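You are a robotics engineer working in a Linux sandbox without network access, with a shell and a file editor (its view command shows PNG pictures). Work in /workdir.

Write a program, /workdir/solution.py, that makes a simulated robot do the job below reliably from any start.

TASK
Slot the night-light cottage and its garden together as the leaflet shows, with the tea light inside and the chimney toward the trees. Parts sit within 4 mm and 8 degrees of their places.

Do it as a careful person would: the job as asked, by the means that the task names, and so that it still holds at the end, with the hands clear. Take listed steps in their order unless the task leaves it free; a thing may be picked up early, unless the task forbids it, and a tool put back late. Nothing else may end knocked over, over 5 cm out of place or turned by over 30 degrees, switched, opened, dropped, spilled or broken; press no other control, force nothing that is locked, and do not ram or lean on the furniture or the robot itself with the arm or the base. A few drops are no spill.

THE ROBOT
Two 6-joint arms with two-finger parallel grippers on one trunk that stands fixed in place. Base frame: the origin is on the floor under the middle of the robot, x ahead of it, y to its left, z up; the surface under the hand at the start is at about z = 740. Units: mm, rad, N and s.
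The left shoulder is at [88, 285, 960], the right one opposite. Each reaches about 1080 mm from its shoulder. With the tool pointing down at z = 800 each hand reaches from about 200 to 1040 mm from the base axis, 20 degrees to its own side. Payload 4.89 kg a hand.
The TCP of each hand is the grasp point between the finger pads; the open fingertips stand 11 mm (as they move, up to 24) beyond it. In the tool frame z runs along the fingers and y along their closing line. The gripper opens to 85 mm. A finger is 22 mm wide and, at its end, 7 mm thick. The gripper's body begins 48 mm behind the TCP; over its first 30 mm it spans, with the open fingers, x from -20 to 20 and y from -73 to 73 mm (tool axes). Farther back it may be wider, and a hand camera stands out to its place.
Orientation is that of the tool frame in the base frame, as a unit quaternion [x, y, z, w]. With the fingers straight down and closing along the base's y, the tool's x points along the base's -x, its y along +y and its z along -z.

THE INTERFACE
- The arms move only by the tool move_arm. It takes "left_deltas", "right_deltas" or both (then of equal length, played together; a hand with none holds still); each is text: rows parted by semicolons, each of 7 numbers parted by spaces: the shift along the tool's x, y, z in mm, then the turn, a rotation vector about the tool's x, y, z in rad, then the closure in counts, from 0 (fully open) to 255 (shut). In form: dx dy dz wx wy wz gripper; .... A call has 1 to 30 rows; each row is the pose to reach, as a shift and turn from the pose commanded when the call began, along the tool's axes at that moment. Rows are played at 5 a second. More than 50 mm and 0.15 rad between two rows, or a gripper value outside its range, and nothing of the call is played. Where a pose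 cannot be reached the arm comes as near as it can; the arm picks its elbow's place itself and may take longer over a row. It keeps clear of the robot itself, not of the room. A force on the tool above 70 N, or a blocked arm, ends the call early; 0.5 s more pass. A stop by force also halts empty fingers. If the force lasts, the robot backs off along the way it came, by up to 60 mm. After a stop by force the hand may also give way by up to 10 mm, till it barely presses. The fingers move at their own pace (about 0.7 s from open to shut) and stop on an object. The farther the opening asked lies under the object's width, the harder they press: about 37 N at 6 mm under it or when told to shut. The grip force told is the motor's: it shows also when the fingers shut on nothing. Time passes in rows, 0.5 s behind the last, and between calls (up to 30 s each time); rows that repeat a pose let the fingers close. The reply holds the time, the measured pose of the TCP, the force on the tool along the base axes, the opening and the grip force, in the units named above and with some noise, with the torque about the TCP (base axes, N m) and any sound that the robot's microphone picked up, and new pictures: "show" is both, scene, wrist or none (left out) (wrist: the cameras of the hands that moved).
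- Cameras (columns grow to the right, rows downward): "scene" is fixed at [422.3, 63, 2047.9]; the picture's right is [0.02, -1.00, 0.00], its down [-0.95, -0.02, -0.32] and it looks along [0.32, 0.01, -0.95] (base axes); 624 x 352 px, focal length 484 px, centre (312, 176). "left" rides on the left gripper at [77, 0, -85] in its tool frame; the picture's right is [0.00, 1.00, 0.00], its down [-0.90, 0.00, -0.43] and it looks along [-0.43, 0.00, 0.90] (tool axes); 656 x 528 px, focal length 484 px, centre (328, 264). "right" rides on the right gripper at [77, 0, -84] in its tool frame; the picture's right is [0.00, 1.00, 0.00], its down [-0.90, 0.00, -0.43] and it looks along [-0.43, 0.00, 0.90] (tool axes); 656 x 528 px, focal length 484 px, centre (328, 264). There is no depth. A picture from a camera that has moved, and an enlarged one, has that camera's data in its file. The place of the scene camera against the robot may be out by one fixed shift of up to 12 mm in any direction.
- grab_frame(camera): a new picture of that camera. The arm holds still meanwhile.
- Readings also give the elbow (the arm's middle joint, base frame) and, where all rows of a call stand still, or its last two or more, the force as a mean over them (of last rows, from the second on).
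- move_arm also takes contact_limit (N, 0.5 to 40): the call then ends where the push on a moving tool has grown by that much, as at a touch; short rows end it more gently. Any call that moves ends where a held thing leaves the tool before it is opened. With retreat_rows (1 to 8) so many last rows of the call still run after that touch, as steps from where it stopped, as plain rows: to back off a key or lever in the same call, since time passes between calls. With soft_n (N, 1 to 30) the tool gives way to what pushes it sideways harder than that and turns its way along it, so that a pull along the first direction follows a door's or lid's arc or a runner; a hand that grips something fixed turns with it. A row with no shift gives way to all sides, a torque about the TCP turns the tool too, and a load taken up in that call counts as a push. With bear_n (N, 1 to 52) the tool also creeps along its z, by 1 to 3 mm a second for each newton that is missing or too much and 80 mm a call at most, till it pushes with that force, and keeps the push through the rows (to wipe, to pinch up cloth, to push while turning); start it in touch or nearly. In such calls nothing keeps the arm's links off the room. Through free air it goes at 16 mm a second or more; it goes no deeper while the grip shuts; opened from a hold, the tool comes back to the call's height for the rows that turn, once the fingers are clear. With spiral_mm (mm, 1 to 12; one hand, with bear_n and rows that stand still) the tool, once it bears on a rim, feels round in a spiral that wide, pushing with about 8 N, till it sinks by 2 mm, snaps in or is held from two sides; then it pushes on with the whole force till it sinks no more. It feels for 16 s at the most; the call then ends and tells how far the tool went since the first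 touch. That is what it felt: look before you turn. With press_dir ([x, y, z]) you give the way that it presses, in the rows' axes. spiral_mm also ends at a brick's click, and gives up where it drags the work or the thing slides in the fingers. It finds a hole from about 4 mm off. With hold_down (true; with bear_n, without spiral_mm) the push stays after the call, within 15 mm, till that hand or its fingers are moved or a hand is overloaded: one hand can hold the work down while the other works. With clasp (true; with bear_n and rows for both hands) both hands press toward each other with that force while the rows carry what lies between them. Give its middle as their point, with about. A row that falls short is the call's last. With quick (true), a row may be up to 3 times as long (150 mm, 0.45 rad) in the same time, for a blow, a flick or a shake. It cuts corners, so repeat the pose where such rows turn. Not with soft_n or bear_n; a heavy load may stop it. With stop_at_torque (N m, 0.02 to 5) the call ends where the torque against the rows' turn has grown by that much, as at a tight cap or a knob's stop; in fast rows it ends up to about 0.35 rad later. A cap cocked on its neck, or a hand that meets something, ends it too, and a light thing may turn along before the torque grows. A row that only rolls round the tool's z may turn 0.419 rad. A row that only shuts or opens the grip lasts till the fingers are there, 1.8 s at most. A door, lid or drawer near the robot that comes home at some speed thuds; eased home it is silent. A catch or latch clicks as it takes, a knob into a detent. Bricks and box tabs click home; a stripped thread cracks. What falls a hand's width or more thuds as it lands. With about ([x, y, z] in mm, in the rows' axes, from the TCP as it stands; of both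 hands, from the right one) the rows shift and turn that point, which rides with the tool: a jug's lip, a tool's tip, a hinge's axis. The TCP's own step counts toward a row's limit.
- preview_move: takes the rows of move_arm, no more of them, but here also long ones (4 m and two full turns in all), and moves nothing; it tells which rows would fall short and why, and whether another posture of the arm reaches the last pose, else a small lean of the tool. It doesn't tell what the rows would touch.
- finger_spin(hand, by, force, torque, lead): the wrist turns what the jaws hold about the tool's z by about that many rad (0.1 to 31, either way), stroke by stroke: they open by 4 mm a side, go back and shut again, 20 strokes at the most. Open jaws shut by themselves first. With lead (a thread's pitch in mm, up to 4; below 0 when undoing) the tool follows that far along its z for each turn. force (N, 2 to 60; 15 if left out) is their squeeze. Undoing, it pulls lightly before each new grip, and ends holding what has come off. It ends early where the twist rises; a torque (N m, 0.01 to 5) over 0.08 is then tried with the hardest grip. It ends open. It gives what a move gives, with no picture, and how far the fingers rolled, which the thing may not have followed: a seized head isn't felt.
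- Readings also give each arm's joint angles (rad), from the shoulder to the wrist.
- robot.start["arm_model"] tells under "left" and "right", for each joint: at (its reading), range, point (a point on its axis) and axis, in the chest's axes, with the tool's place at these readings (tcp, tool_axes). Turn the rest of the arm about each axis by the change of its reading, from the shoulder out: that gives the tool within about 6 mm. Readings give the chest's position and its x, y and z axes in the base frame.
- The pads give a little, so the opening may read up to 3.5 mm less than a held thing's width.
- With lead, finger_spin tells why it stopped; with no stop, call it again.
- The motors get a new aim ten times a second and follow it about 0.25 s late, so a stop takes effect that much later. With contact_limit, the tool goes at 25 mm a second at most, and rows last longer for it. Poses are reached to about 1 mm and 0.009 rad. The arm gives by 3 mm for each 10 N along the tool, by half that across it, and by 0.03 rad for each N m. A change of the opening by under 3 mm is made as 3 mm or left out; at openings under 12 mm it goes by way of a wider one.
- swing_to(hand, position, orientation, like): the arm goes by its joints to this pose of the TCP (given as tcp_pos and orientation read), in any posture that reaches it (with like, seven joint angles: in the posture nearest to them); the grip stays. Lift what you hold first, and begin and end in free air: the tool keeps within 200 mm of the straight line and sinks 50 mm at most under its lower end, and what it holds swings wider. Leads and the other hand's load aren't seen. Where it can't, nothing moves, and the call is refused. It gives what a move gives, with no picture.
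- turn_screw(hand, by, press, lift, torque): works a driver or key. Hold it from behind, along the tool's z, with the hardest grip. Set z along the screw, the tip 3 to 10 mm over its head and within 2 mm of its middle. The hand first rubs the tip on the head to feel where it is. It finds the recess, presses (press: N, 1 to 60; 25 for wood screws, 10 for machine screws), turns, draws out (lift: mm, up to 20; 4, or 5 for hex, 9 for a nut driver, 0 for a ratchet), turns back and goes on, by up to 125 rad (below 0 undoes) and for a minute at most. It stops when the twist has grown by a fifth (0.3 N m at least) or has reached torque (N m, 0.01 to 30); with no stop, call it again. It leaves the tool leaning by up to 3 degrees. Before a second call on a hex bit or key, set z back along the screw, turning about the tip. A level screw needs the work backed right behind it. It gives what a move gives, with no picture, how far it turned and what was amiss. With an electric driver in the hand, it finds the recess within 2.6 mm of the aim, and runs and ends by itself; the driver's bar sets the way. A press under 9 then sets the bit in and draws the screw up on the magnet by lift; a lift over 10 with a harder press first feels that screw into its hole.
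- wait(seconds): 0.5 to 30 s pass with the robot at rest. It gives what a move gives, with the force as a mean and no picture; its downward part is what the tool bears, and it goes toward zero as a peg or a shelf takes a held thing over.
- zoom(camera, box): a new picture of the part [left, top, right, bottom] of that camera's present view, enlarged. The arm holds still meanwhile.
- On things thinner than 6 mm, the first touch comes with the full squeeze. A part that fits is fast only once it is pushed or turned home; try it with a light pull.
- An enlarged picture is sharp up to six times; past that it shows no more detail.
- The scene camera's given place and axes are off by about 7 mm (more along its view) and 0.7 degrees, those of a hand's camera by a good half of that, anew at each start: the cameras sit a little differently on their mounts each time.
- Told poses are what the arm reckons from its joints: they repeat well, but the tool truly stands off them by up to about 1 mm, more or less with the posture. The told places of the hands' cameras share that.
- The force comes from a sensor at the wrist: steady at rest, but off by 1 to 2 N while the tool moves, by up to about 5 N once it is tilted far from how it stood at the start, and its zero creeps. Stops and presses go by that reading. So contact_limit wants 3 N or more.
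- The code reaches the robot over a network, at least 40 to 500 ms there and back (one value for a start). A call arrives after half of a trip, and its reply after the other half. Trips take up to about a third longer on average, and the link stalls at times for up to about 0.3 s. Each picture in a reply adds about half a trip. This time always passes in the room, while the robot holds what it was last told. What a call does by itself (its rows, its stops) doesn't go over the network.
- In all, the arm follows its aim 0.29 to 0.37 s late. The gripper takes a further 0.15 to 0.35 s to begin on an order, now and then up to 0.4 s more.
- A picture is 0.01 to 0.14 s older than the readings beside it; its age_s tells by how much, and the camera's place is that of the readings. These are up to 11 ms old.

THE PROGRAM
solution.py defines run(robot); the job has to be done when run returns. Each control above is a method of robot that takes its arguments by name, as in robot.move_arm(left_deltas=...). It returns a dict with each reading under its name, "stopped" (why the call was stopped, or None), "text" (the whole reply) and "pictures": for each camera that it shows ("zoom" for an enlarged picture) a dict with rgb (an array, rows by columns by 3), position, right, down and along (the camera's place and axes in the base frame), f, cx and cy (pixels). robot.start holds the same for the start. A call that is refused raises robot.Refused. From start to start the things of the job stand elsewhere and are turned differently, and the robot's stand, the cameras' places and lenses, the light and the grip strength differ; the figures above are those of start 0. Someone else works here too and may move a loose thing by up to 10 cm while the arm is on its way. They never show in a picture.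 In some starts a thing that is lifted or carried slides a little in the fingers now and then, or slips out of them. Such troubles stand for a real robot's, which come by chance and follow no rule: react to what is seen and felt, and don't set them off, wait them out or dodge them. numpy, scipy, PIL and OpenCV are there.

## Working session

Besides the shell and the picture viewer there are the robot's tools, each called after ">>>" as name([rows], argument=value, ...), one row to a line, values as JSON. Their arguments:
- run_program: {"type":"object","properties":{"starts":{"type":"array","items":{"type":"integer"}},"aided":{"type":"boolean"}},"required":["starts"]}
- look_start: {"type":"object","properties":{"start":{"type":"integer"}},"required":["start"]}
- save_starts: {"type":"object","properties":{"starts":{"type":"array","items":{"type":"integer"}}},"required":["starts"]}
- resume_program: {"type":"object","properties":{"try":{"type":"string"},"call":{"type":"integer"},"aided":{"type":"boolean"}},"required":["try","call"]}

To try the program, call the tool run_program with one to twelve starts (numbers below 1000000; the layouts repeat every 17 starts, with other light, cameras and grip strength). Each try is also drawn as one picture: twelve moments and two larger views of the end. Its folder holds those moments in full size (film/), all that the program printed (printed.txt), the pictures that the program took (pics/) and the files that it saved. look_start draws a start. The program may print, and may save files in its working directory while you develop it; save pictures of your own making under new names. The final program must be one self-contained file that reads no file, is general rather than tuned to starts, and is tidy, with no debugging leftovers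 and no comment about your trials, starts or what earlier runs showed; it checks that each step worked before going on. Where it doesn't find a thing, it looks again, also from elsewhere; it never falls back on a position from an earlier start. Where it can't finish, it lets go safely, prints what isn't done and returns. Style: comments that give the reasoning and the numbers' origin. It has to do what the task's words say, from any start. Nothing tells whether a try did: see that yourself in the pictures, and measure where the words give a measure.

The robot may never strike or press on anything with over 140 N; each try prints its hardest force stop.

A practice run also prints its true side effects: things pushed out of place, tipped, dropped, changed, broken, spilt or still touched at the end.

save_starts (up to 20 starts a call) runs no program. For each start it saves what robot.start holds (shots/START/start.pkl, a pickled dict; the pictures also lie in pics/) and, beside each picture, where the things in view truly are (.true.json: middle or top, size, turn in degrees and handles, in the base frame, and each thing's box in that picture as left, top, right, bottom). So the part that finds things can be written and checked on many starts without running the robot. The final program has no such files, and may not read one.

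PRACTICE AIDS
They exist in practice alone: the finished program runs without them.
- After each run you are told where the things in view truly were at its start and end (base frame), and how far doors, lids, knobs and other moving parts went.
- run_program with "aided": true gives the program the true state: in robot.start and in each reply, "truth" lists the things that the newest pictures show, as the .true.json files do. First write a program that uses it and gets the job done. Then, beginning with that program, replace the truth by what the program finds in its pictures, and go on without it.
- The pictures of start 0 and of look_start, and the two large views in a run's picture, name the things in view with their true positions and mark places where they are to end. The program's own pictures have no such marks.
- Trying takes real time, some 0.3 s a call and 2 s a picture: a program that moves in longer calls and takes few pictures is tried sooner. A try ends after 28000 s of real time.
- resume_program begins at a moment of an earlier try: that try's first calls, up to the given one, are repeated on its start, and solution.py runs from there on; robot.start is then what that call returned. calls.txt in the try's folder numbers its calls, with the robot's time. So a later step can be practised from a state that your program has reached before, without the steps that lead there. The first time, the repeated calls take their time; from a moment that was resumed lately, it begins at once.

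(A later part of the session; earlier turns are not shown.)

View /workdir/runs/002_start1/pics/000_scene.png

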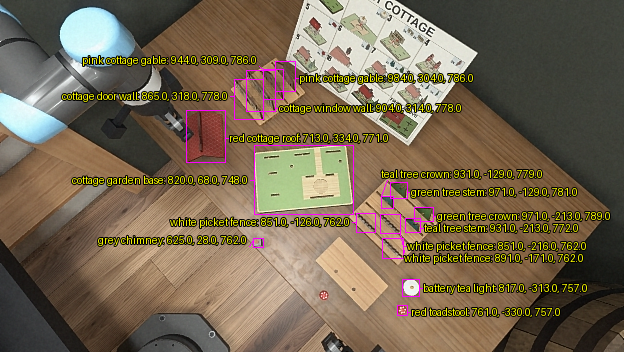

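```bash
cd /workdir; mkdir -p dev; cat > dev/mont.py <<'E'
import pickle,sys,numpy as np,cv2
from PIL import Image
ims=[]
for s in range(17):
    d=pickle.load(open(f'shots/{s}/start.pkl','rb'))
    p=d['pictures']['scene']
    im=p['rgb'].copy()
    print(s,im.shape,p['position'],p['along'],p['f'],d['left_tcp_pos'],d['right_tcp_pos'], d['pictures']['left']['rgb'].shape, d['pictures']['left']['f'])
    cv2.putText(im,str(s),(5,25),0,1,(255,255,0),2)
    ims.append(cv2.resize(im,(624,352)))
ims.append(ims[0]*0)
for k in range(3):
    a=ims[k*6:k*6+6]
    Image.fromarray(np.vstack([np.hstack(a[i*2:i*2+2]) for i in range(3)])).save(f'dev/m{k}.png')
E
python3 dev/mont.py
python3 - <<'E'
import json
for s in range(17):
    T={}
    for c in ['scene','left','right']:
        for t in json.load(open(f'/workdir/shots/{s}/pics/000_{c}.true.json'))['things']:
            T[(t['name'],tuple(t['centre']))]=t
    print('---',s)
    for k,t in sorted(T.items()):
        print('  ',t['name'],t['centre'],t['size'],t['yaw'],t['tilt'],t['foot_top_z'],{a:b for a,b in t.items() if a not in ('name','centre','size','yaw','tilt','foot_top_z','box')} or '')
E
```

```text
0 (352, 624, 3) [ 422.3   63.  2047.9] [ 0.3209  0.0061 -0.9471] 483.6 [679.7, 412.8, 1055.0] [706.9, -267.6, 1004.5] (528, 656, 3) 484.1
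1 (352, 624, 3) [ 664.4 -120.2 1762.8] [ 0.1778  0.1783 -0.9678] 396.0 [677.1, 283.2, 1025.4] [612.9, -283.5, 1014.9] (528, 656, 3) 484.1
2 (352, 624, 3) [ 401.6  -55.6 2036.9] [ 0.3658  0.0124 -0.9306] 483.6 [579.8, 271.7, 1054.9] [633.4, -347.9, 1023.6] (528, 656, 3) 484.1
3 (352, 624, 3) [ 456.5    7.6 1894.5] [ 0.3439 -0.0662 -0.9367] 483.6 [608.2, 184.2, 997.4] [375.5, -632.0, 1054.8] (528, 656, 3) 484.1
4 (352, 624, 3) [ 637.4 -133.2 1736.2] [ 0.1993  0.1212 -0.9724] 417.3 [581.1, 278.2, 1030.3] [600.0, -283.4, 1069.2] (528, 656, 3) 484.1
5 (352, 624, 3) [ 578.4  186.3 1685.4] [ 0.2652 -0.322  -0.9088] 373.0 [625.2, 224.7, 1074.8] [678.8, -304.7, 1072.1] (528, 656, 3) 484.1
6 (352, 624, 3) [ 636.7 -148.2 1774.6] [ 0.1958  0.1278 -0.9723] 416.2 [660.3, 324.6, 1085.5] [580.3, -212.0, 994.6] (528, 656, 3) 484.1
7 (352, 624, 3) [ 537.7  -79.6 1927. ] [ 0.1367 -0.0931 -0.9862] 419.6 [555.3, 227.5, 989.4] [391.7, -614.5, 980.6] (528, 656, 3) 484.1
8 (352, 624, 3) [ 581.5  157.3 1693. ] [ 0.268  -0.2015 -0.9421] 350.1 [543.3, 137.4, 1077.5] [514.4, -223.8, 1029.6] (528, 656, 3) 484.1
9 (352, 624, 3) [ 596.3  143.2 1760.6] [ 0.2398 -0.15   -0.9592] 376.7 [609.1, 189.5, 1014.1] [638.2, -280.4, 1063.0] (528, 656, 3) 484.1
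10 (352, 624, 3) [ 624.9  174.1 1763.8] [ 0.1723 -0.2513 -0.9524] 326.7 [550.2, 105.5, 1018.4] [543.5, -291.9, 1039.8] (528, 656, 3) 484.1
11 (352, 624, 3) [ 458.2  -12.6 1710.3] [ 0.4044 -0.0152 -0.9145] 483.6 [639.8, 185.6, 1033.1] [695.9, -309.8, 987.4] (528, 656, 3) 484.1
12 (352, 624, 3) [ 611.2  274.5 1758.9] [ 0.2247 -0.1836 -0.957 ] 334.4 [539.3, 287.0, 1018.7] [554.5, -215.3, 1039.0] (528, 656, 3) 484.1
13 (352, 624, 3) [ 652.   259.4 1718.3] [ 0.207  -0.2117 -0.9552] 345.5 [619.7, 290.2, 999.9] [679.1, -197.8, 996.7] (528, 656, 3) 484.1
14 (352, 624, 3) [ 521.4  -54.7 1737.5] [ 0.3027  0.0777 -0.9499] 464.8 [663.2, 345.7, 984.9] [515.3, -220.4, 1038.1] (528, 656, 3) 484.1
15 (352, 624, 3) [ 596.7  254.2 1648.9] [ 0.2824 -0.3055 -0.9093] 354.7 [647.0, 293.8, 1029.4] [572.1, -191.6, 1000.9] (528, 656, 3) 484.1
16 (352, 624, 3) [ 560.2 -226.8 1738.6] [ 0.3089  0.1712 -0.9356] 441.3 [602.5, 187.6, 1065.0] [518.4, -212.8, 1079.5] (528, 656, 3) 484.1
--- 0
   battery tea light [821.0, 83.0, 773.0] [38.0, 38.0, 34.0] 87.0 0 [756.0, 790.0] 
   cottage door wall [832.0, 329.0, 778.0] [112.0, 5.0, 66.0] -103.0 0 [744.0, 811.0] 
   cottage garden base [836.0, 76.0, 748.0] [244.0, 160.0, 16.0] -83.0 0 [740.0, 756.0] 
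   cottage window wall [872.0, 320.0, 778.0] [112.0, 5.0, 66.0] -103.0 0 [744.0, 811.0] 
   green tree crown [937.0, -237.0, 789.0] [50.0, 5.0, 90.0] -89.0 0 [744.0, 834.0] 
   green tree stem [935.0, -153.0, 781.0] [50.0, 5.0, 72.0] -89.0 0 [744.0, 817.0] 
   grey chimney [989.0, -160.0, 762.0] [18.0, 20.0, 44.0] 20.0 0 [740.0, 784.0] 
   pink cottage gable [911.0, 311.0, 786.0] [80.0, 5.0, 83.0] -103.0 0 [744.0, 827.0] 
   pink cottage gable [950.0, 303.0, 786.0] [80.0, 5.0, 83.0] -103.0 0 [744.0, 827.0] 
   red cottage roof [716.0, 389.0, 771.0] [124.0, 98.0, 61.0] 94.0 0 [740.0, 801.0] 
   red toadstool [745.0, -86.0, 757.0] [22.0, 22.0, 34.0] -124.0 0 [740.0, 774.0] 
   teal tree crown [895.0, -154.0, 779.0] [42.0, 5.0, 70.0] -89.0 0 [744.0, 814.0] 
   teal tree stem [897.0, -238.0, 772.0] [42.0, 5.0, 54.0] -89.0 0 [744.0, 799.0] 
   white picket fence [815.0, -153.0, 762.0] [60.0, 5.0, 36.0] -89.0 0 [744.0, 780.0] 
   white picket fence [817.0, -243.0, 762.0] [60.0, 5.0, 36.0] -89.0 0 [744.0, 780.0] 
   white picket fence [856.0, -197.0, 762.0] [60.0, 5.0, 36.0] -89.0 0 [744.0, 780.0] 
--- 1
   battery tea light [817.0, -313.0, 757.0] [38.0, 38.0, 34.0] 160.0 0 [740.0, 774.0] 
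   cottage door wall [865.0, 318.0, 778.0] [112.0, 5.0, 66.0] -97.0 0 [744.0, 811.0] 
   cottage garden base [820.0, 68.0, 748.0] [244.0, 160.0, 16.0] 141.0 0 [740.0, 756.0] 
   cottage window wall [904.0, 314.0, 778.0] [112.0, 5.0, 66.0] -97.0 0 [744.0, 811.0] 
   green tree crown [971.0, -213.0, 789.0] [50.0, 5.0, 90.0] -90.0 0 [744.0, 834.0] 
   green tree stem [971.0, -129.0, 781.0] [50.0, 5.0, 72.0] -90.0 0 [744.0, 817.0] 
   grey chimney [625.0, 28.0, 762.0] [18.0, 20.0, 44.0] -130.0 0 [740.0, 784.0] 
   pink cottage gable [944.0, 309.0, 786.0] [80.0, 5.0, 83.0] -97.0 0 [744.0, 827.0] 
   pink cottage gable [984.0, 304.0, 786.0] [80.0, 5.0, 83.0] -97.0 0 [744.0, 827.0] 
   red cottage roof [713.0, 334.0, 771.0] [124.0, 98.0, 61.0] -128.0 0 [740.0, 801.0] 
   red toadstool [761.0, -330.0, 757.0] [22.0, 22.0, 34.0] 84.0 0 [740.0, 774.0] 
   teal tree crown [931.0, -129.0, 779.0] [42.0, 5.0, 70.0] -90.0 0 [744.0, 814.0] 
   teal tree stem [931.0, -213.0, 772.0] [42.0, 5.0, 54.0] -90.0 0 [744.0, 799.0] 
   white picket fence [851.0, -216.0, 762.0] [60.0, 5.0, 36.0] -90.0 0 [744.0, 780.0] 
   white picket fence [851.0, -126.0, 762.0] [60.0, 5.0, 36.0] -90.0 0 [744.0, 780.0] 
   white picket fence [891.0, -171.0, 762.0] [60.0, 5.0, 36.0] -90.0 0 [744.0, 780.0] 
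--- 2
   battery tea light [889.0, -81.0, 773.0] [38.0, 38.0, 34.0] 142.0 0 [756.0, 790.0] 
   cottage door wall [844.0, 250.0, 778.0] [112.0, 5.0, 66.0] -90.0 0 [744.0, 811.0] 
   cottage garden base [845.0, 10.0, 748.0] [244.0, 160.0, 16.0] -90.0 0 [740.0, 756.0] 
   cottage window wall [884.0, 250.0, 778.0] [112.0, 5.0, 66.0] -90.0 0 [744.0, 811.0] 
   green tree crown [959.0, -332.0, 789.0] [50.0, 5.0, 90.0] -103.0 0 [744.0, 834.0] 
   green tree stem [978.0, -251.0, 781.0] [50.0, 5.0, 72.0] -103.0 0 [744.0, 817.0] 
   grey chimney [967.0, -106.0, 762.0] [18.0, 20.0, 44.0] -155.0 0 [740.0, 784.0] 
   pink cottage gable [924.0, 249.0, 786.0] [80.0, 5.0, 83.0] -90.0 0 [744.0, 827.0] 
   pink cottage gable [964.0, 249.0, 786.0] [80.0, 5.0, 83.0] -90.0 0 [744.0, 827.0] 
   red cottage roof [709.0, 224.0, 771.0] [124.0, 98.0, 61.0] -70.0 0 [740.0, 801.0] 
   red toadstool [717.0, -3.0, 757.0] [22.0, 22.0, 34.0] -29.0 0 [740.0, 774.0] 
   teal tree crown [939.0, -242.0, 779.0] [42.0, 5.0, 70.0] -103.0 0 [744.0, 814.0] 
   teal tree stem [920.0, -323.0, 772.0] [42.0, 5.0, 54.0] -103.0 0 [744.0, 799.0] 
   white picket fence [842.0, -308.0, 762.0] [60.0, 5.0, 36.0] -103.0 0 [744.0, 780.0] 
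   white picket fence [862.0, -220.0, 762.0] [60.0, 5.0, 36.0] -103.0 0 [744.0, 780.0] 
   white picket fence [891.0, -273.0, 762.0] [60.0, 5.0, 36.0] -103.0 0 [744.0, 780.0] 
--- 3
   battery tea light [647.0, -331.0, 757.0] [38.0, 38.0, 34.0] 90.0 0 [740.0, 774.0] 
   cottage door wall [856.0, 227.0, 778.0] [112.0, 5.0, 66.0] -85.0 0 [744.0, 811.0] 
   cottage garden base [894.0, -37.0, 748.0] [244.0, 160.0, 16.0] -101.0 0 [740.0, 756.0] 
   cottage window wall [896.0, 231.0, 778.0] [112.0, 5.0, 66.0] -85.0 0 [744.0, 811.0] 
   green tree crown [963.0, -327.0, 789.0] [50.0, 5.0, 90.0] -90.0 0 [744.0, 834.0] 
   green tree stem [962.0, -243.0, 781.0] [50.0, 5.0, 72.0] -90.0 0 [744.0, 817.0] 
   grey chimney [1026.0, -240.0, 749.0] [18.0, 20.0, 44.0] -69.0 90 [740.0, 758.0] 
   pink cottage gable [936.0, 235.0, 786.0] [80.0, 5.0, 83.0] -85.0 0 [744.0, 827.0] 
   pink cottage gable [975.0, 238.0, 786.0] [80.0, 5.0, 83.0] -85.0 0 [744.0, 827.0] 
   red cottage roof [694.0, 157.0, 771.0] [124.0, 98.0, 61.0] 51.0 0 [740.0, 801.0] 
   red toadstool [713.0, -21.0, 757.0] [22.0, 22.0, 34.0] 15.0 0 [740.0, 774.0] 
   teal tree crown [922.0, -244.0, 779.0] [42.0, 5.0, 70.0] -90.0 0 [744.0, 814.0] 
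   teal tree stem [923.0, -328.0, 772.0] [42.0, 5.0, 54.0] -90.0 0 [744.0, 799.0] 
   white picket fence [842.0, -241.0, 762.0] [60.0, 5.0, 36.0] -90.0 0 [744.0, 780.0] 
   white picket fence [843.0, -331.0, 762.0] [60.0, 5.0, 36.0] -90.0 0 [744.0, 780.0] 
   white picket fence [883.0, -286.0, 762.0] [60.0, 5.0, 36.0] -90.0 0 [744.0, 780.0] 
--- 4
   battery tea light [775.0, 88.0, 773.0] [38.0, 38.0, 34.0] -155.0 0 [756.0, 790.0] 
   cottage door wall [853.0, 276.0, 778.0] [112.0, 5.0, 66.0] -84.0 0 [744.0, 811.0] 
   cottage garden base [806.0, 32.0, 748.0] [244.0, 160.0, 16.0] -166.0 0 [740.0, 756.0] 
   cottage window wall [892.0, 281.0, 778.0] [112.0, 5.0, 66.0] -84.0 0 [744.0, 811.0] 
   green tree crown [985.0, -265.0, 789.0] [50.0, 5.0, 90.0] -89.0 0 [744.0, 834.0] 
   green tree stem [984.0, -181.0, 781.0] [50.0, 5.0, 72.0] -89.0 0 [744.0, 817.0] 
   grey chimney [803.0, -270.0, 762.0] [18.0, 20.0, 44.0] -122.0 0 [740.0, 784.0] 
   pink cottage gable [932.0, 285.0, 786.0] [80.0, 5.0, 83.0] -84.0 0 [744.0, 827.0] 
   pink cottage gable [972.0, 289.0, 786.0] [80.0, 5.0, 83.0] -84.0 0 [744.0, 827.0] 
   red cottage roof [725.0, 280.0, 771.0] [124.0, 98.0, 61.0] -13.0 0 [740.0, 801.0] 
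   red toadstool [729.0, -355.0, 757.0] [22.0, 22.0, 34.0] 100.0 0 [740.0, 774.0] 
   teal tree crown [944.0, -182.0, 779.0] [42.0, 5.0, 70.0] -89.0 0 [744.0, 814.0] 
   teal tree stem [945.0, -266.0, 772.0] [42.0, 5.0, 54.0] -89.0 0 [744.0, 799.0] 
   white picket fence [864.0, -180.0, 762.0] [60.0, 5.0, 36.0] -89.0 0 [744.0, 780.0] 
   white picket fence [865.0, -270.0, 762.0] [60.0, 5.0, 36.0] -89.0 0 [744.0, 780.0] 
   white picket fence [904.0, -224.0, 762.0] [60.0, 5.0, 36.0] -89.0 0 [744.0, 780.0] 
--- 5
   battery tea light [946.0, 1.0, 757.0] [38.0, 38.0, 34.0] 115.0 0 [740.0, 774.0] 
   cottage door wall [823.0, 217.0, 778.0] [112.0, 5.0, 66.0] -98.0 0 [744.0, 811.0] 
   cottage garden base [730.0, -45.0, 748.0] [244.0, 160.0, 16.0] -92.0 0 [740.0, 756.0] 
   cottage window wall [862.0, 212.0, 778.0] [112.0, 5.0, 66.0] -98.0 0 [744.0, 811.0] 
   green tree crown [936.0, -354.0, 789.0] [50.0, 5.0, 90.0] -91.0 0 [744.0, 834.0] 
   green tree stem [938.0, -270.0, 781.0] [50.0, 5.0, 72.0] -91.0 0 [744.0, 817.0] 
   grey chimney [944.0, -51.0, 762.0] [18.0, 20.0, 44.0] -150.0 0 [740.0, 784.0] 
   pink cottage gable [902.0, 206.0, 786.0] [80.0, 5.0, 83.0] -98.0 0 [744.0, 827.0] 
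   pink cottage gable [942.0, 201.0, 786.0] [80.0, 5.0, 83.0] -98.0 0 [744.0, 827.0] 
   red cottage roof [700.0, 155.0, 771.0] [124.0, 98.0, 61.0] -9.0 0 [740.0, 801.0] 
   red toadstool [885.0, -23.0, 757.0] [22.0, 22.0, 34.0] -136.0 0 [740.0, 774.0] 
   teal tree crown [898.0, -270.0, 779.0] [42.0, 5.0, 70.0] -91.0 0 [744.0, 814.0] 
   teal tree stem [896.0, -354.0, 772.0] [42.0, 5.0, 54.0] -91.0 0 [744.0, 799.0] 
   white picket fence [816.0, -355.0, 762.0] [60.0, 5.0, 36.0] -91.0 0 [744.0, 780.0] 
   white picket fence [818.0, -265.0, 762.0] [60.0, 5.0, 36.0] -91.0 0 [744.0, 780.0] 
   white picket fence [857.0, -311.0, 762.0] [60.0, 5.0, 36.0] -91.0 0 [744.0, 780.0] 
--- 6
   battery tea light [903.0, -38.0, 773.0] [38.0, 38.0, 34.0] -172.0 0 [756.0, 790.0] 
   cottage door wall [857.0, 247.0, 778.0] [112.0, 5.0, 66.0] -83.0 0 [744.0, 811.0] 
   cottage garden base [870.0, 7.0, 748.0] [244.0, 160.0, 16.0] -81.0 0 [740.0, 756.0] 
   cottage window wall [897.0, 252.0, 778.0] [112.0, 5.0, 66.0] -83.0 0 [744.0, 811.0] 
   green tree crown [961.0, -322.0, 789.0] [50.0, 5.0, 90.0] -102.0 0 [744.0, 834.0] 
   green tree stem [978.0, -240.0, 781.0] [50.0, 5.0, 72.0] -102.0 0 [744.0, 817.0] 
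   grey chimney [696.0, -384.0, 750.0] [18.0, 20.0, 44.0] -12.0 90 [740.0, 760.0] 
   pink cottage gable [937.0, 256.0, 786.0] [80.0, 5.0, 83.0] -83.0 0 [744.0, 827.0] 
   pink cottage gable [976.0, 261.0, 786.0] [80.0, 5.0, 83.0] -83.0 0 [744.0, 827.0] 
   red cottage roof [705.0, 295.0, 771.0] [124.0, 98.0, 61.0] 31.0 0 [740.0, 801.0] 
   red toadstool [739.0, 157.0, 757.0] [22.0, 22.0, 34.0] -106.0 0 [740.0, 774.0] 
   teal tree crown [938.0, -232.0, 779.0] [42.0, 5.0, 70.0] -102.0 0 [744.0, 814.0] 
   teal tree stem [921.0, -314.0, 772.0] [42.0, 5.0, 54.0] -102.0 0 [744.0, 799.0] 
   white picket fence [842.0, -301.0, 762.0] [60.0, 5.0, 36.0] -102.0 0 [744.0, 780.0] 
   white picket fence [861.0, -212.0, 762.0] [60.0, 5.0, 36.0] -102.0 0 [744.0, 780.0] 
   white picket fence [891.0, -265.0, 762.0] [60.0, 5.0, 36.0] -102.0 0 [744.0, 780.0] 
--- 7
   battery tea light [850.0, 127.0, 757.0] [38.0, 38.0, 34.0] -146.0 0 [740.0, 774.0] 
   cottage door wall [829.0, 269.0, 778.0] [112.0, 5.0, 66.0] -93.0 0 [744.0, 811.0] 
   cottage garden base [914.0, -12.0, 748.0] [244.0, 160.0, 16.0] -88.0 0 [740.0, 756.0] 
   cottage window wall [869.0, 267.0, 778.0] [112.0, 5.0, 66.0] -93.0 0 [744.0, 811.0] 
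   green tree crown [939.0, -327.0, 789.0] [50.0, 5.0, 90.0] -94.0 0 [744.0, 834.0] 
   green tree stem [945.0, -243.0, 781.0] [50.0, 5.0, 72.0] -94.0 0 [744.0, 817.0] 
   grey chimney [635.0, -71.0, 762.0] [18.0, 20.0, 44.0] 49.0 0 [740.0, 784.0] 
   pink cottage gable [909.0, 265.0, 786.0] [80.0, 5.0, 83.0] -93.0 0 [744.0, 827.0] 
   pink cottage gable [949.0, 263.0, 786.0] [80.0, 5.0, 83.0] -93.0 0 [744.0, 827.0] 
   red cottage roof [703.0, 273.0, 771.0] [124.0, 98.0, 61.0] -118.0 0 [740.0, 801.0] 
   red toadstool [673.0, 58.0, 757.0] [22.0, 22.0, 34.0] -9.0 0 [740.0, 774.0] 
   teal tree crown [905.0, -240.0, 779.0] [42.0, 5.0, 70.0] -94.0 0 [744.0, 814.0] 
   teal tree stem [899.0, -324.0, 772.0] [42.0, 5.0, 54.0] -94.0 0 [744.0, 799.0] 
   white picket fence [819.0, -321.0, 762.0] [60.0, 5.0, 36.0] -94.0 0 [744.0, 780.0] 
   white picket fence [826.0, -231.0, 762.0] [60.0, 5.0, 36.0] -94.0 0 [744.0, 780.0] 
   white picket fence [862.0, -279.0, 762.0] [60.0, 5.0, 36.0] -94.0 0 [744.0, 780.0] 
--- 8
   battery tea light [622.0, 79.0, 764.0] [38.0, 38.0, 34.0] -17.0 33 [738.0, 789.0] 
   cottage door wall [841.0, 202.0, 778.0] [112.0, 5.0, 66.0] -77.0 0 [744.0, 811.0] 
   cottage garden base [749.0, -11.0, 748.0] [244.0, 160.0, 16.0] -11.0 0 [740.0, 756.0] 
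   cottage window wall [880.0, 211.0, 778.0] [112.0, 5.0, 66.0] -77.0 0 [744.0, 811.0] 
   green tree crown [977.0, -268.0, 789.0] [50.0, 5.0, 90.0] -95.0 0 [744.0, 834.0] 
   green tree stem [984.0, -184.0, 781.0] [50.0, 5.0, 72.0] -95.0 0 [744.0, 817.0] 
   grey chimney [904.0, -57.0, 762.0] [18.0, 20.0, 44.0] -177.0 0 [740.0, 784.0] 
   pink cottage gable [919.0, 220.0, 786.0] [80.0, 5.0, 83.0] -77.0 0 [744.0, 827.0] 
   pink cottage gable [958.0, 229.0, 786.0] [80.0, 5.0, 83.0] -77.0 0 [744.0, 827.0] 
   red cottage roof [711.0, 253.0, 771.0] [124.0, 98.0, 61.0] 101.0 0 [740.0, 801.0] 
   red toadstool [647.0, -300.0, 757.0] [22.0, 22.0, 34.0] 0.0 0 [740.0, 774.0] 
   teal tree crown [944.0, -181.0, 779.0] [42.0, 5.0, 70.0] -95.0 0 [744.0, 814.0] 
   teal tree stem [937.0, -264.0, 772.0] [42.0, 5.0, 54.0] -95.0 0 [744.0, 799.0] 
   white picket fence [857.0, -260.0, 762.0] [60.0, 5.0, 36.0] -95.0 0 [744.0, 780.0] 
   white picket fence [865.0, -171.0, 762.0] [60.0, 5.0, 36.0] -95.0 0 [744.0, 780.0] 
   white picket fence [901.0, -219.0, 762.0] [60.0, 5.0, 36.0] -95.0 0 [744.0, 780.0] 
--- 9
   battery tea light [696.0, -64.0, 757.0] [38.0, 38.0, 34.0] -87.0 0 [740.0, 774.0] 
   cottage door wall [868.0, 260.0, 778.0] [112.0, 5.0, 66.0] -79.0 0 [744.0, 811.0] 
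   cottage garden base [867.0, 18.0, 748.0] [244.0, 160.0, 16.0] -105.0 0 [740.0, 756.0] 
   cottage window wall [908.0, 268.0, 778.0] [112.0, 5.0, 66.0] -79.0 0 [744.0, 811.0] 
   green tree crown [963.0, -282.0, 789.0] [50.0, 5.0, 90.0] -84.0 0 [744.0, 834.0] 
   green tree stem [954.0, -198.0, 781.0] [50.0, 5.0, 72.0] -84.0 0 [744.0, 817.0] 
   grey chimney [970.0, -368.0, 762.0] [18.0, 20.0, 44.0] 74.0 0 [740.0, 784.0] 
   pink cottage gable [947.0, 276.0, 786.0] [80.0, 5.0, 83.0] -79.0 0 [744.0, 827.0] 
   pink cottage gable [986.0, 284.0, 786.0] [80.0, 5.0, 83.0] -79.0 0 [744.0, 827.0] 
   red cottage roof [738.0, 316.0, 771.0] [124.0, 98.0, 61.0] 119.0 0 [740.0, 801.0] 
   red toadstool [753.0, -403.0, 757.0] [22.0, 22.0, 34.0] 94.0 0 [740.0, 774.0] 
   teal tree crown [915.0, -203.0, 779.0] [42.0, 5.0, 70.0] -84.0 0 [744.0, 814.0] 
   teal tree stem [924.0, -286.0, 772.0] [42.0, 5.0, 54.0] -84.0 0 [744.0, 799.0] 
   white picket fence [835.0, -208.0, 762.0] [60.0, 5.0, 36.0] -84.0 0 [744.0, 780.0] 
   white picket fence [844.0, -298.0, 762.0] [60.0, 5.0, 36.0] -84.0 0 [744.0, 780.0] 
   white picket fence [879.0, -249.0, 762.0] [60.0, 5.0, 36.0] -84.0 0 [744.0, 780.0] 
--- 10
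   battery tea light [663.0, -16.0, 773.0] [38.0, 38.0, 34.0] -161.0 0 [756.0, 790.0] 
   cottage door wall [856.0, 148.0, 778.0] [112.0, 5.0, 66.0] -89.0 0 [744.0, 811.0] 
   cottage garden base [765.0, -100.0, 748.0] [244.0, 160.0, 16.0] 168.0 0 [740.0, 756.0] 
   cottage window wall [896.0, 149.0, 778.0] [112.0, 5.0, 66.0] -89.0 0 [744.0, 811.0] 
   green tree crown [959.0, -352.0, 789.0] [50.0, 5.0, 90.0] -87.0 0 [744.0, 834.0] 
   green tree stem [954.0, -268.0, 781.0] [50.0, 5.0, 72.0] -87.0 0 [744.0, 817.0] 
   grey chimney [899.0, -170.0, 750.0] [18.0, 20.0, 44.0] -138.0 90 [740.0, 760.0] 
   pink cottage gable [936.0, 150.0, 786.0] [80.0, 5.0, 83.0] -89.0 0 [744.0, 827.0] 
   pink cottage gable [976.0, 151.0, 786.0] [80.0, 5.0, 83.0] -89.0 0 [744.0, 827.0] 
   red cottage roof [731.0, 264.0, 771.0] [124.0, 98.0, 61.0] -170.0 0 [740.0, 801.0] 
   red toadstool [1049.0, -347.0, 757.0] [22.0, 22.0, 34.0] -20.0 0 [740.0, 774.0] 
   teal tree crown [914.0, -270.0, 779.0] [42.0, 5.0, 70.0] -87.0 0 [744.0, 814.0] 
   teal tree stem [919.0, -354.0, 772.0] [42.0, 5.0, 54.0] -87.0 0 [744.0, 799.0] 
   white picket fence [834.0, -271.0, 762.0] [60.0, 5.0, 36.0] -87.0 0 [744.0, 780.0] 
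   white picket fence [839.0, -361.0, 762.0] [60.0, 5.0, 36.0] -87.0 0 [744.0, 780.0] 
   white picket fence [877.0, -314.0, 762.0] [60.0, 5.0, 36.0] -87.0 0 [744.0, 780.0] 
--- 11
   battery tea light [712.0, -2.0, 773.0] [38.0, 38.0, 34.0] 82.0 0 [756.0, 790.0] 
   cottage door wall [823.0, 293.0, 778.0] [112.0, 5.0, 66.0] -102.0 0 [744.0, 811.0] 
   cottage garden base [822.0, 9.0, 748.0] [244.0, 160.0, 16.0] 46.0 0 [740.0, 756.0] 
   cottage window wall [863.0, 285.0, 778.0] [112.0, 5.0, 66.0] -102.0 0 [744.0, 811.0] 
   green tree crown [974.0, -312.0, 789.0] [50.0, 5.0, 90.0] -96.0 0 [744.0, 834.0] 
   green tree stem [982.0, -228.0, 781.0] [50.0, 5.0, 72.0] -96.0 0 [744.0, 817.0] 
   grey chimney [857.0, -128.0, 762.0] [18.0, 20.0, 44.0] 8.0 0 [740.0, 784.0] 
   pink cottage gable [902.0, 277.0, 786.0] [80.0, 5.0, 83.0] -102.0 0 [744.0, 827.0] 
   pink cottage gable [941.0, 269.0, 786.0] [80.0, 5.0, 83.0] -102.0 0 [744.0, 827.0] 
   red cottage roof [696.0, 267.0, 771.0] [124.0, 98.0, 61.0] 166.0 0 [740.0, 801.0] 
   red toadstool [751.0, -415.0, 757.0] [22.0, 22.0, 34.0] 119.0 0 [740.0, 774.0] 
   teal tree crown [942.0, -224.0, 779.0] [42.0, 5.0, 70.0] -96.0 0 [744.0, 814.0] 
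   teal tree stem [934.0, -308.0, 772.0] [42.0, 5.0, 54.0] -96.0 0 [744.0, 799.0] 
   white picket fence [854.0, -303.0, 762.0] [60.0, 5.0, 36.0] -96.0 0 [744.0, 780.0] 
   white picket fence [863.0, -213.0, 762.0] [60.0, 5.0, 36.0] -96.0 0 [744.0, 780.0] 
   white picket fence [898.0, -262.0, 762.0] [60.0, 5.0, 36.0] -96.0 0 [744.0, 780.0] 
--- 12
   battery tea light [778.0, 161.0, 773.0] [38.0, 38.0, 34.0] 60.0 0 [756.0, 790.0] 
   cottage door wall [857.0, 358.0, 778.0] [112.0, 5.0, 66.0] -84.0 0 [744.0, 811.0] 
   cottage garden base [874.0, 106.0, 748.0] [244.0, 160.0, 16.0] -71.0 0 [740.0, 756.0] 
   cottage window wall [897.0, 362.0, 778.0] [112.0, 5.0, 66.0] -84.0 0 [744.0, 811.0] 
   green tree crown [976.0, -215.0, 789.0] [50.0, 5.0, 90.0] -94.0 0 [744.0, 834.0] 
   green tree stem [981.0, -131.0, 781.0] [50.0, 5.0, 72.0] -94.0 0 [744.0, 817.0] 
   grey chimney [670.0, 6.0, 762.0] [18.0, 20.0, 44.0] 84.0 0 [740.0, 784.0] 
   pink cottage gable [937.0, 366.0, 786.0] [80.0, 5.0, 83.0] -84.0 0 [744.0, 827.0] 
   pink cottage gable [977.0, 369.0, 786.0] [80.0, 5.0, 83.0] -84.0 0 [744.0, 827.0] 
   red cottage roof [718.0, 408.0, 771.0] [124.0, 98.0, 61.0] 153.0 0 [740.0, 801.0] 
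   red toadstool [837.0, -309.0, 757.0] [22.0, 22.0, 34.0] -52.0 0 [740.0, 774.0] 
   teal tree crown [941.0, -129.0, 779.0] [42.0, 5.0, 70.0] -94.0 0 [744.0, 814.0] 
   teal tree stem [936.0, -213.0, 772.0] [42.0, 5.0, 54.0] -94.0 0 [744.0, 799.0] 
   white picket fence [856.0, -211.0, 762.0] [60.0, 5.0, 36.0] -94.0 0 [744.0, 780.0] 
   white picket fence [861.0, -121.0, 762.0] [60.0, 5.0, 36.0] -94.0 0 [744.0, 780.0] 
   white picket fence [898.0, -168.0, 762.0] [60.0, 5.0, 36.0] -94.0 0 [744.0, 780.0] 
--- 13
   battery tea light [792.0, -105.0, 772.0] [38.0, 38.0, 34.0] -51.0 0 [755.0, 789.0] 
   cottage door wall [862.0, 330.0, 778.0] [112.0, 5.0, 66.0] -104.0 0 [744.0, 811.0] 
   cottage garden base [760.0, 78.0, 748.0] [244.0, 160.0, 16.0] -82.0 0 [740.0, 756.0] 
   cottage window wall [901.0, 321.0, 778.0] [112.0, 5.0, 66.0] -104.0 0 [744.0, 811.0] 
   green tree crown [946.0, -225.0, 789.0] [50.0, 5.0, 90.0] -88.0 0 [744.0, 834.0] 
   green tree stem [943.0, -141.0, 781.0] [50.0, 5.0, 72.0] -88.0 0 [744.0, 817.0] 
   grey chimney [816.0, -292.0, 762.0] [18.0, 20.0, 44.0] 61.0 0 [740.0, 784.0] 
   pink cottage gable [940.0, 311.0, 786.0] [80.0, 5.0, 83.0] -104.0 0 [744.0, 827.0] 
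   pink cottage gable [979.0, 301.0, 786.0] [80.0, 5.0, 83.0] -104.0 0 [744.0, 827.0] 
   red cottage roof [725.0, 321.0, 771.0] [124.0, 98.0, 61.0] 5.0 0 [740.0, 801.0] 
   red toadstool [931.0, -16.0, 757.0] [22.0, 22.0, 34.0] -77.0 0 [740.0, 774.0] 
   teal tree crown [903.0, -142.0, 779.0] [42.0, 5.0, 70.0] -88.0 0 [744.0, 814.0] 
   teal tree stem [906.0, -226.0, 772.0] [42.0, 5.0, 54.0] -88.0 0 [744.0, 799.0] 
   white picket fence [823.0, -141.0, 762.0] [60.0, 5.0, 36.0] -88.0 0 [744.0, 780.0] 
   white picket fence [826.0, -231.0, 762.0] [60.0, 5.0, 36.0] -88.0 0 [744.0, 780.0] 
   white picket fence [865.0, -185.0, 762.0] [60.0, 5.0, 36.0] -88.0 0 [744.0, 780.0] 
--- 14
   battery tea light [888.0, 66.0, 773.0] [38.0, 38.0, 34.0] -52.0 0 [756.0, 790.0] 
   cottage door wall [839.0, 251.0, 778.0] [112.0, 5.0, 66.0] -87.0 0 [744.0, 811.0] 
   cottage garden base [842.0, 24.0, 748.0] [244.0, 160.0, 16.0] -101.0 0 [740.0, 756.0] 
   cottage window wall [879.0, 253.0, 778.0] [112.0, 5.0, 66.0] -87.0 0 [744.0, 811.0] 
   green tree crown [969.0, -291.0, 789.0] [50.0, 5.0, 90.0] -76.0 0 [744.0, 834.0] 
   green tree stem [948.0, -209.0, 781.0] [50.0, 5.0, 72.0] -76.0 0 [744.0, 817.0] 
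   grey chimney [983.0, -89.0, 762.0] [18.0, 20.0, 44.0] -5.0 0 [740.0, 784.0] 
   pink cottage gable [919.0, 255.0, 786.0] [80.0, 5.0, 83.0] -87.0 0 [744.0, 827.0] 
   pink cottage gable [959.0, 257.0, 786.0] [80.0, 5.0, 83.0] -87.0 0 [744.0, 827.0] 
   red cottage roof [703.0, 335.0, 771.0] [124.0, 98.0, 61.0] 57.0 0 [740.0, 801.0] 
   red toadstool [706.0, 5.0, 757.0] [22.0, 22.0, 34.0] 49.0 0 [740.0, 774.0] 
   teal tree crown [909.0, -219.0, 779.0] [42.0, 5.0, 70.0] -76.0 0 [744.0, 814.0] 
   teal tree stem [930.0, -300.0, 772.0] [42.0, 5.0, 54.0] -76.0 0 [744.0, 799.0] 
   white picket fence [831.0, -236.0, 762.0] [60.0, 5.0, 36.0] -76.0 0 [744.0, 780.0] 
   white picket fence [853.0, -323.0, 762.0] [60.0, 5.0, 36.0] -76.0 0 [744.0, 780.0] 
   white picket fence [881.0, -269.0, 762.0] [60.0, 5.0, 36.0] -76.0 0 [744.0, 780.0] 
--- 15
   battery tea light [670.0, -188.0, 763.0] [38.0, 38.0, 34.0] 15.0 27 [736.0, 790.0] 
   cottage door wall [825.0, 264.0, 778.0] [112.0, 5.0, 66.0] -72.0 0 [744.0, 811.0] 
   cottage garden base [878.0, 9.0, 748.0] [244.0, 160.0, 16.0] 78.0 0 [740.0, 756.0] 
   cottage window wall [863.0, 276.0, 778.0] [112.0, 5.0, 66.0] -72.0 0 [744.0, 811.0] 
   green tree crown [951.0, -273.0, 789.0] [50.0, 5.0, 90.0] -92.0 0 [744.0, 834.0] 
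   green tree stem [954.0, -189.0, 781.0] [50.0, 5.0, 72.0] -92.0 0 [744.0, 817.0] 
   grey chimney [663.0, 29.0, 762.0] [18.0, 20.0, 44.0] -175.0 0 [740.0, 784.0] 
   pink cottage gable [901.0, 288.0, 786.0] [80.0, 5.0, 83.0] -72.0 0 [744.0, 827.0] 
   pink cottage gable [939.0, 300.0, 786.0] [80.0, 5.0, 83.0] -72.0 0 [744.0, 827.0] 
   red cottage roof [691.0, 173.0, 771.0] [124.0, 98.0, 61.0] -97.0 0 [740.0, 801.0] 
   red toadstool [702.0, 25.0, 757.0] [22.0, 22.0, 34.0] 176.0 0 [740.0, 774.0] 
   teal tree crown [914.0, -188.0, 779.0] [42.0, 5.0, 70.0] -92.0 0 [744.0, 814.0] 
   teal tree stem [911.0, -271.0, 772.0] [42.0, 5.0, 54.0] -92.0 0 [744.0, 799.0] 
   white picket fence [831.0, -272.0, 762.0] [60.0, 5.0, 36.0] -92.0 0 [744.0, 780.0] 
   white picket fence [834.0, -182.0, 762.0] [60.0, 5.0, 36.0] -92.0 0 [744.0, 780.0] 
   white picket fence [872.0, -228.0, 762.0] [60.0, 5.0, 36.0] -92.0 0 [744.0, 780.0] 
--- 16
   battery tea light [921.0, 56.0, 773.0] [38.0, 38.0, 34.0] 41.0 0 [756.0, 790.0] 
   cottage door wall [829.0, 227.0, 778.0] [112.0, 5.0, 66.0] -82.0 0 [744.0, 811.0] 
   cottage garden base [821.0, -13.0, 748.0] [244.0, 160.0, 16.0] 19.0 0 [740.0, 756.0] 
   cottage window wall [869.0, 232.0, 778.0] [112.0, 5.0, 66.0] -82.0 0 [744.0, 811.0] 
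   green tree crown [972.0, -331.0, 789.0] [50.0, 5.0, 90.0] -90.0 0 [744.0, 834.0] 
   green tree stem [972.0, -247.0, 781.0] [50.0, 5.0, 72.0] -90.0 0 [744.0, 817.0] 
   grey chimney [983.0, -403.0, 762.0] [18.0, 20.0, 44.0] 23.0 0 [740.0, 784.0] 
   pink cottage gable [909.0, 237.0, 786.0] [80.0, 5.0, 83.0] -82.0 0 [744.0, 827.0] 
   pink cottage gable [948.0, 243.0, 786.0] [80.0, 5.0, 83.0] -82.0 0 [744.0, 827.0] 
   red cottage roof [702.0, 243.0, 771.0] [124.0, 98.0, 61.0] 67.0 0 [740.0, 801.0] 
   red toadstool [648.0, -103.0, 757.0] [22.0, 22.0, 34.0] -85.0 0 [740.0, 774.0] 
   teal tree crown [932.0, -247.0, 779.0] [42.0, 5.0, 70.0] -90.0 0 [744.0, 814.0] 
   teal tree stem [932.0, -331.0, 772.0] [42.0, 5.0, 54.0] -90.0 0 [744.0, 799.0] 
   white picket fence [852.0, -334.0, 762.0] [60.0, 5.0, 36.0] -90.0 0 [744.0, 780.0] 
   white picket fence [852.0, -244.0, 762.0] [60.0, 5.0, 36.0] -90.0 0 [744.0, 780.0] 
   white picket fence [892.0, -289.0, 762.0] [60.0, 5.0, 36.0] -90.0 0 [744.0, 780.0] 
```

View /workdir/dev/m0.png

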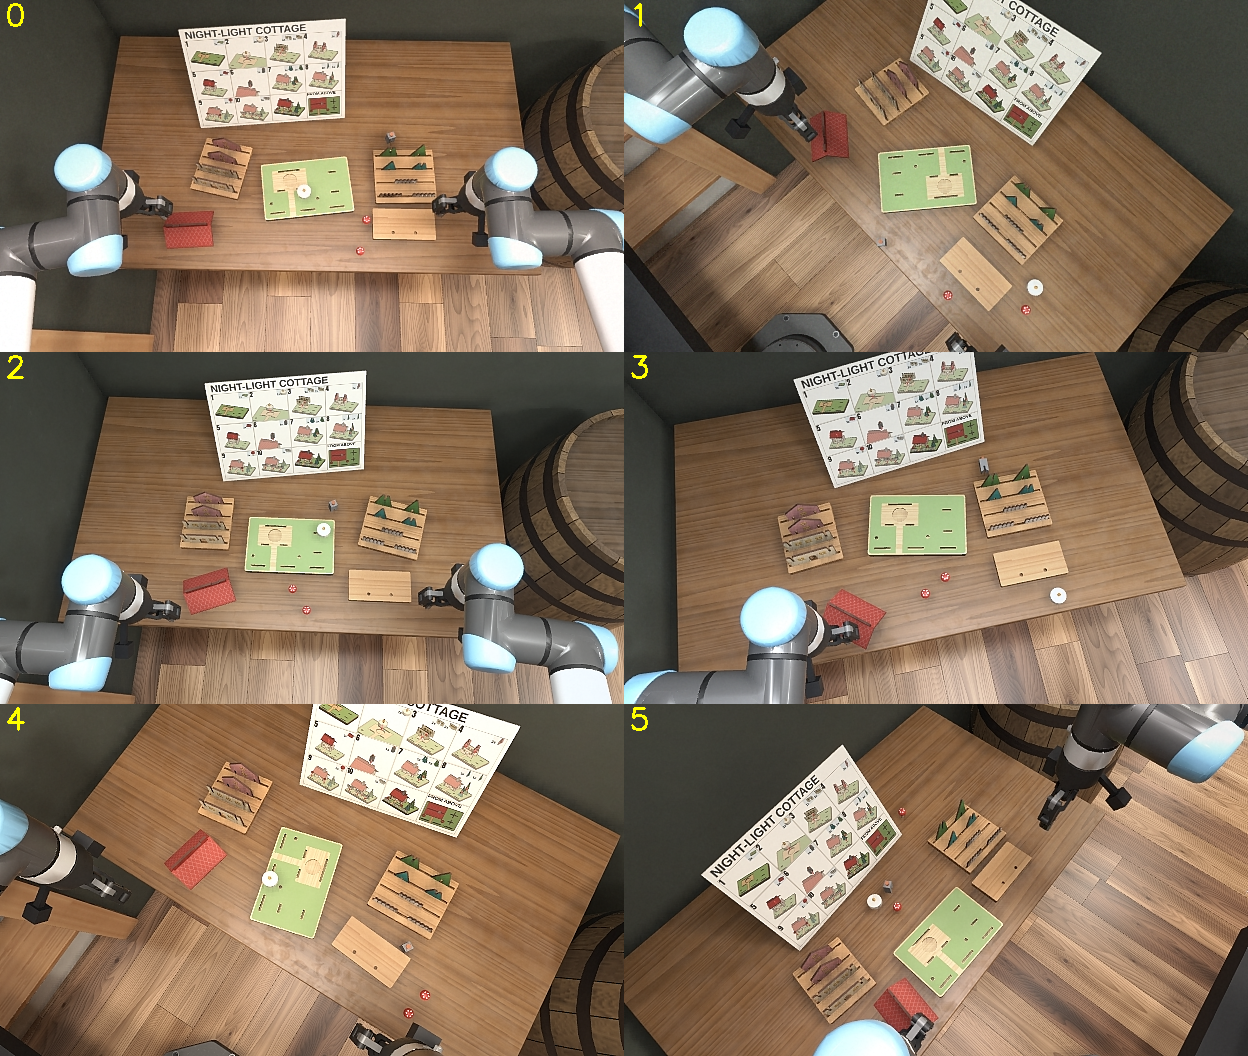

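View /workdir/dev/m1.png

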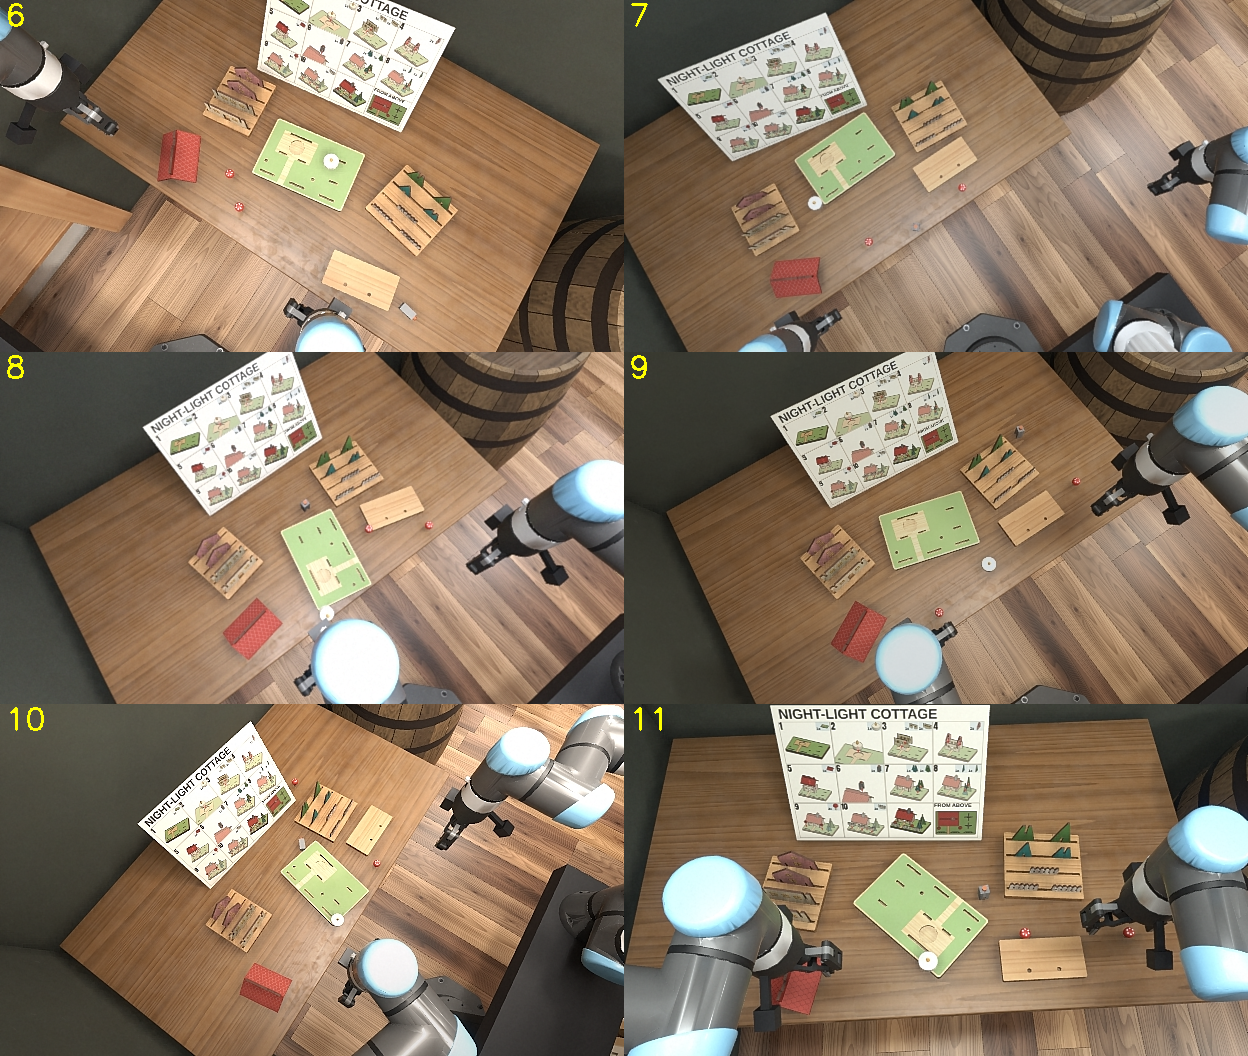

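View /workdir/dev/m2.png

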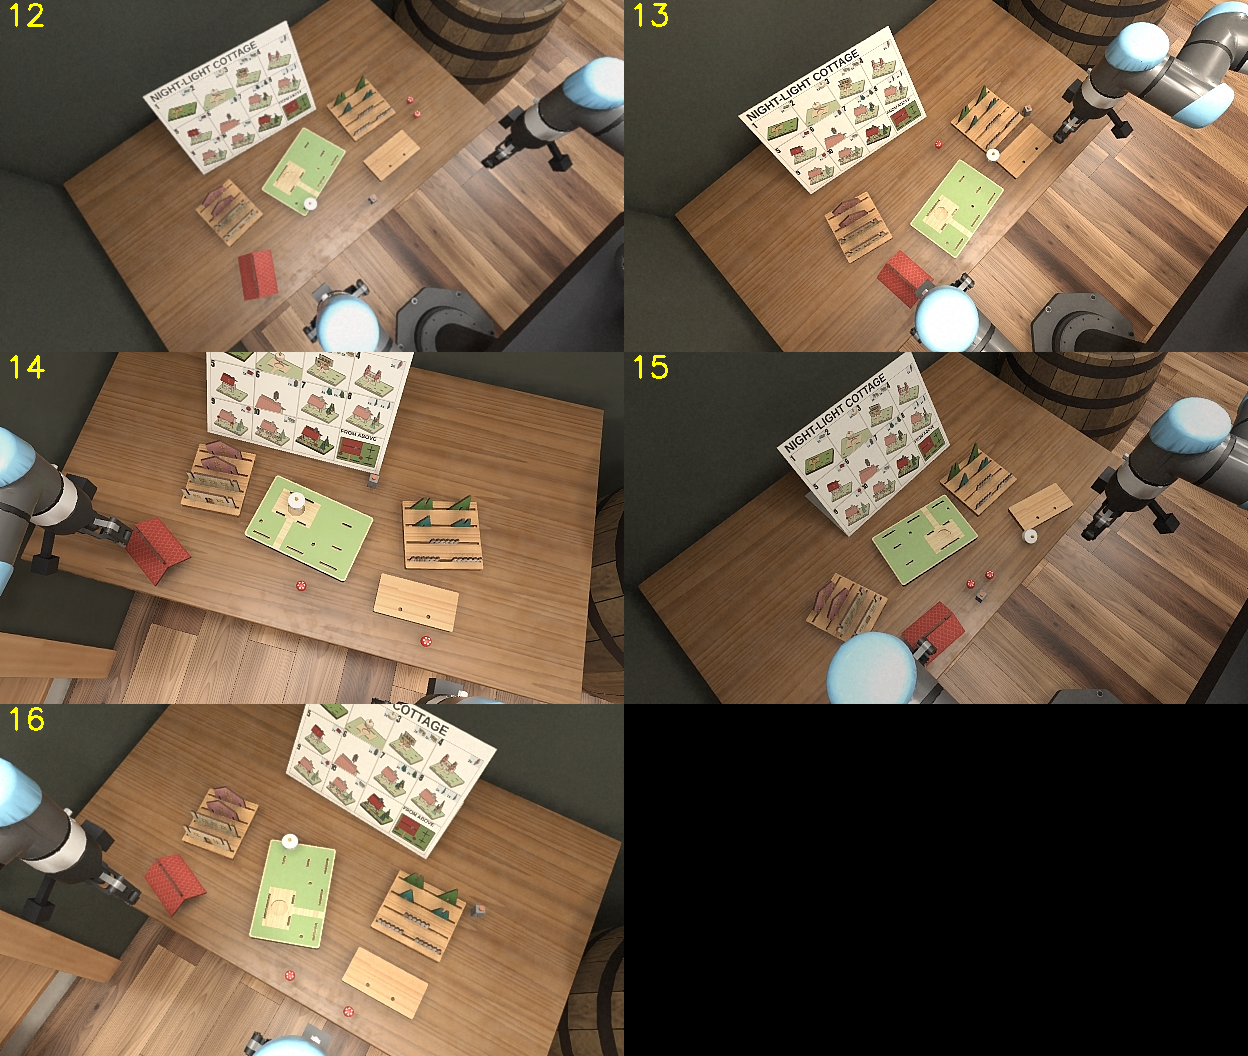

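```bash
cd /workdir; cat > dev/lib0.py <<'E'
import numpy as np, pickle
from scipy.spatial.transform import Rotation as Rot
def down(yaw=0.0, pitch=0.0):
    R0=np.diag([-1.,1,-1])
    return Rot.from_euler('z',yaw,degrees=True).as_matrix()@Rot.from_euler('y',pitch,degrees=True).as_matrix()@R0
class Bot:
    def __init__(s,robot):
        s.r=robot; s.last=robot.start; s.g={'left':0,'right':0}; s.n=0
    def pose(s,h):
        return np.array(s.last[h+'_tcp_pos'],float), Rot.from_quat(s.last[h+'_orientation']).as_matrix()
    def go(s,h,p,R,g=None,step=40,**kw):
        p0,R0=s.pose(h)
        if g is not None: s.g[h]=g
        d=R0.T@(np.array(p,float)-p0); w=Rot.from_matrix(R0.T@R).as_rotvec()
        n=int(max(1,np.ceil(np.linalg.norm(d)/step),np.ceil(np.linalg.norm(w)/0.14)))
        rows=[list(d*k/n)+list(w*k/n)+[s.g[h]] for k in range(1,n+1)]
        rows+= [rows[-1]]*1
        t=';'.join(' '.join('%.4f'%v for v in r[:6])+' %d'%r[6] for r in rows)
        s.last=s.r.move_arm(**{h+'_deltas':t},**kw)
        return s.last
    def save(s,name,pic,extra=None):
        from PIL import Image
        Image.fromarray(pic['rgb']).save(name+'.png')
        pickle.dump((pic,{k:v for k,v in s.last.items() if k!='pictures'},extra),open(name+'.pkl','wb'))
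    def grab(s,cam,name):
        r=s.r.grab_frame(camera=cam); s.save(name,r['pictures'][cam],r.get('truth')); return r['pictures'][cam]
    def zoom(s,cam,box,name):
        r=s.r.zoom(camera=cam,box=[int(b) for b in box]); s.save(name,r['pictures']['zoom'],r.get('truth')); return r['pictures']['zoom']
E
cat dev/lib0.py > solution.py; cat >> solution.py <<'E'
def run(robot):
    b=Bot(robot)
    print(robot.start.get('truth'))
    b.zoom('scene',[170,10,360,135],'z_leaf')
    b.zoom('scene',[255,150,360,225],'z_base')
    r=b.go('left',[1000,170,1020],down(0,-30)); print(r['text'])
    b.grab('left','leaf')
    for i,(x,y) in enumerate([(0,0),(328,0),(0,264),(328,264)]):
        b.zoom('left',[x,y,x+328,y+264],'leaf%d'%i)
    r=b.go('left',[800,300,1020],down(0,0))
    r=b.go('left',[800,76,950],down(0,25)); print(r['text'])
    b.grab('left','base')
    z=b.zoom('left',[0,0,656,528],'basez')
    print({k:v for k,v in z.items() if k!='rgb'},z['rgb'].shape)
E
```

```text
(no output)
```

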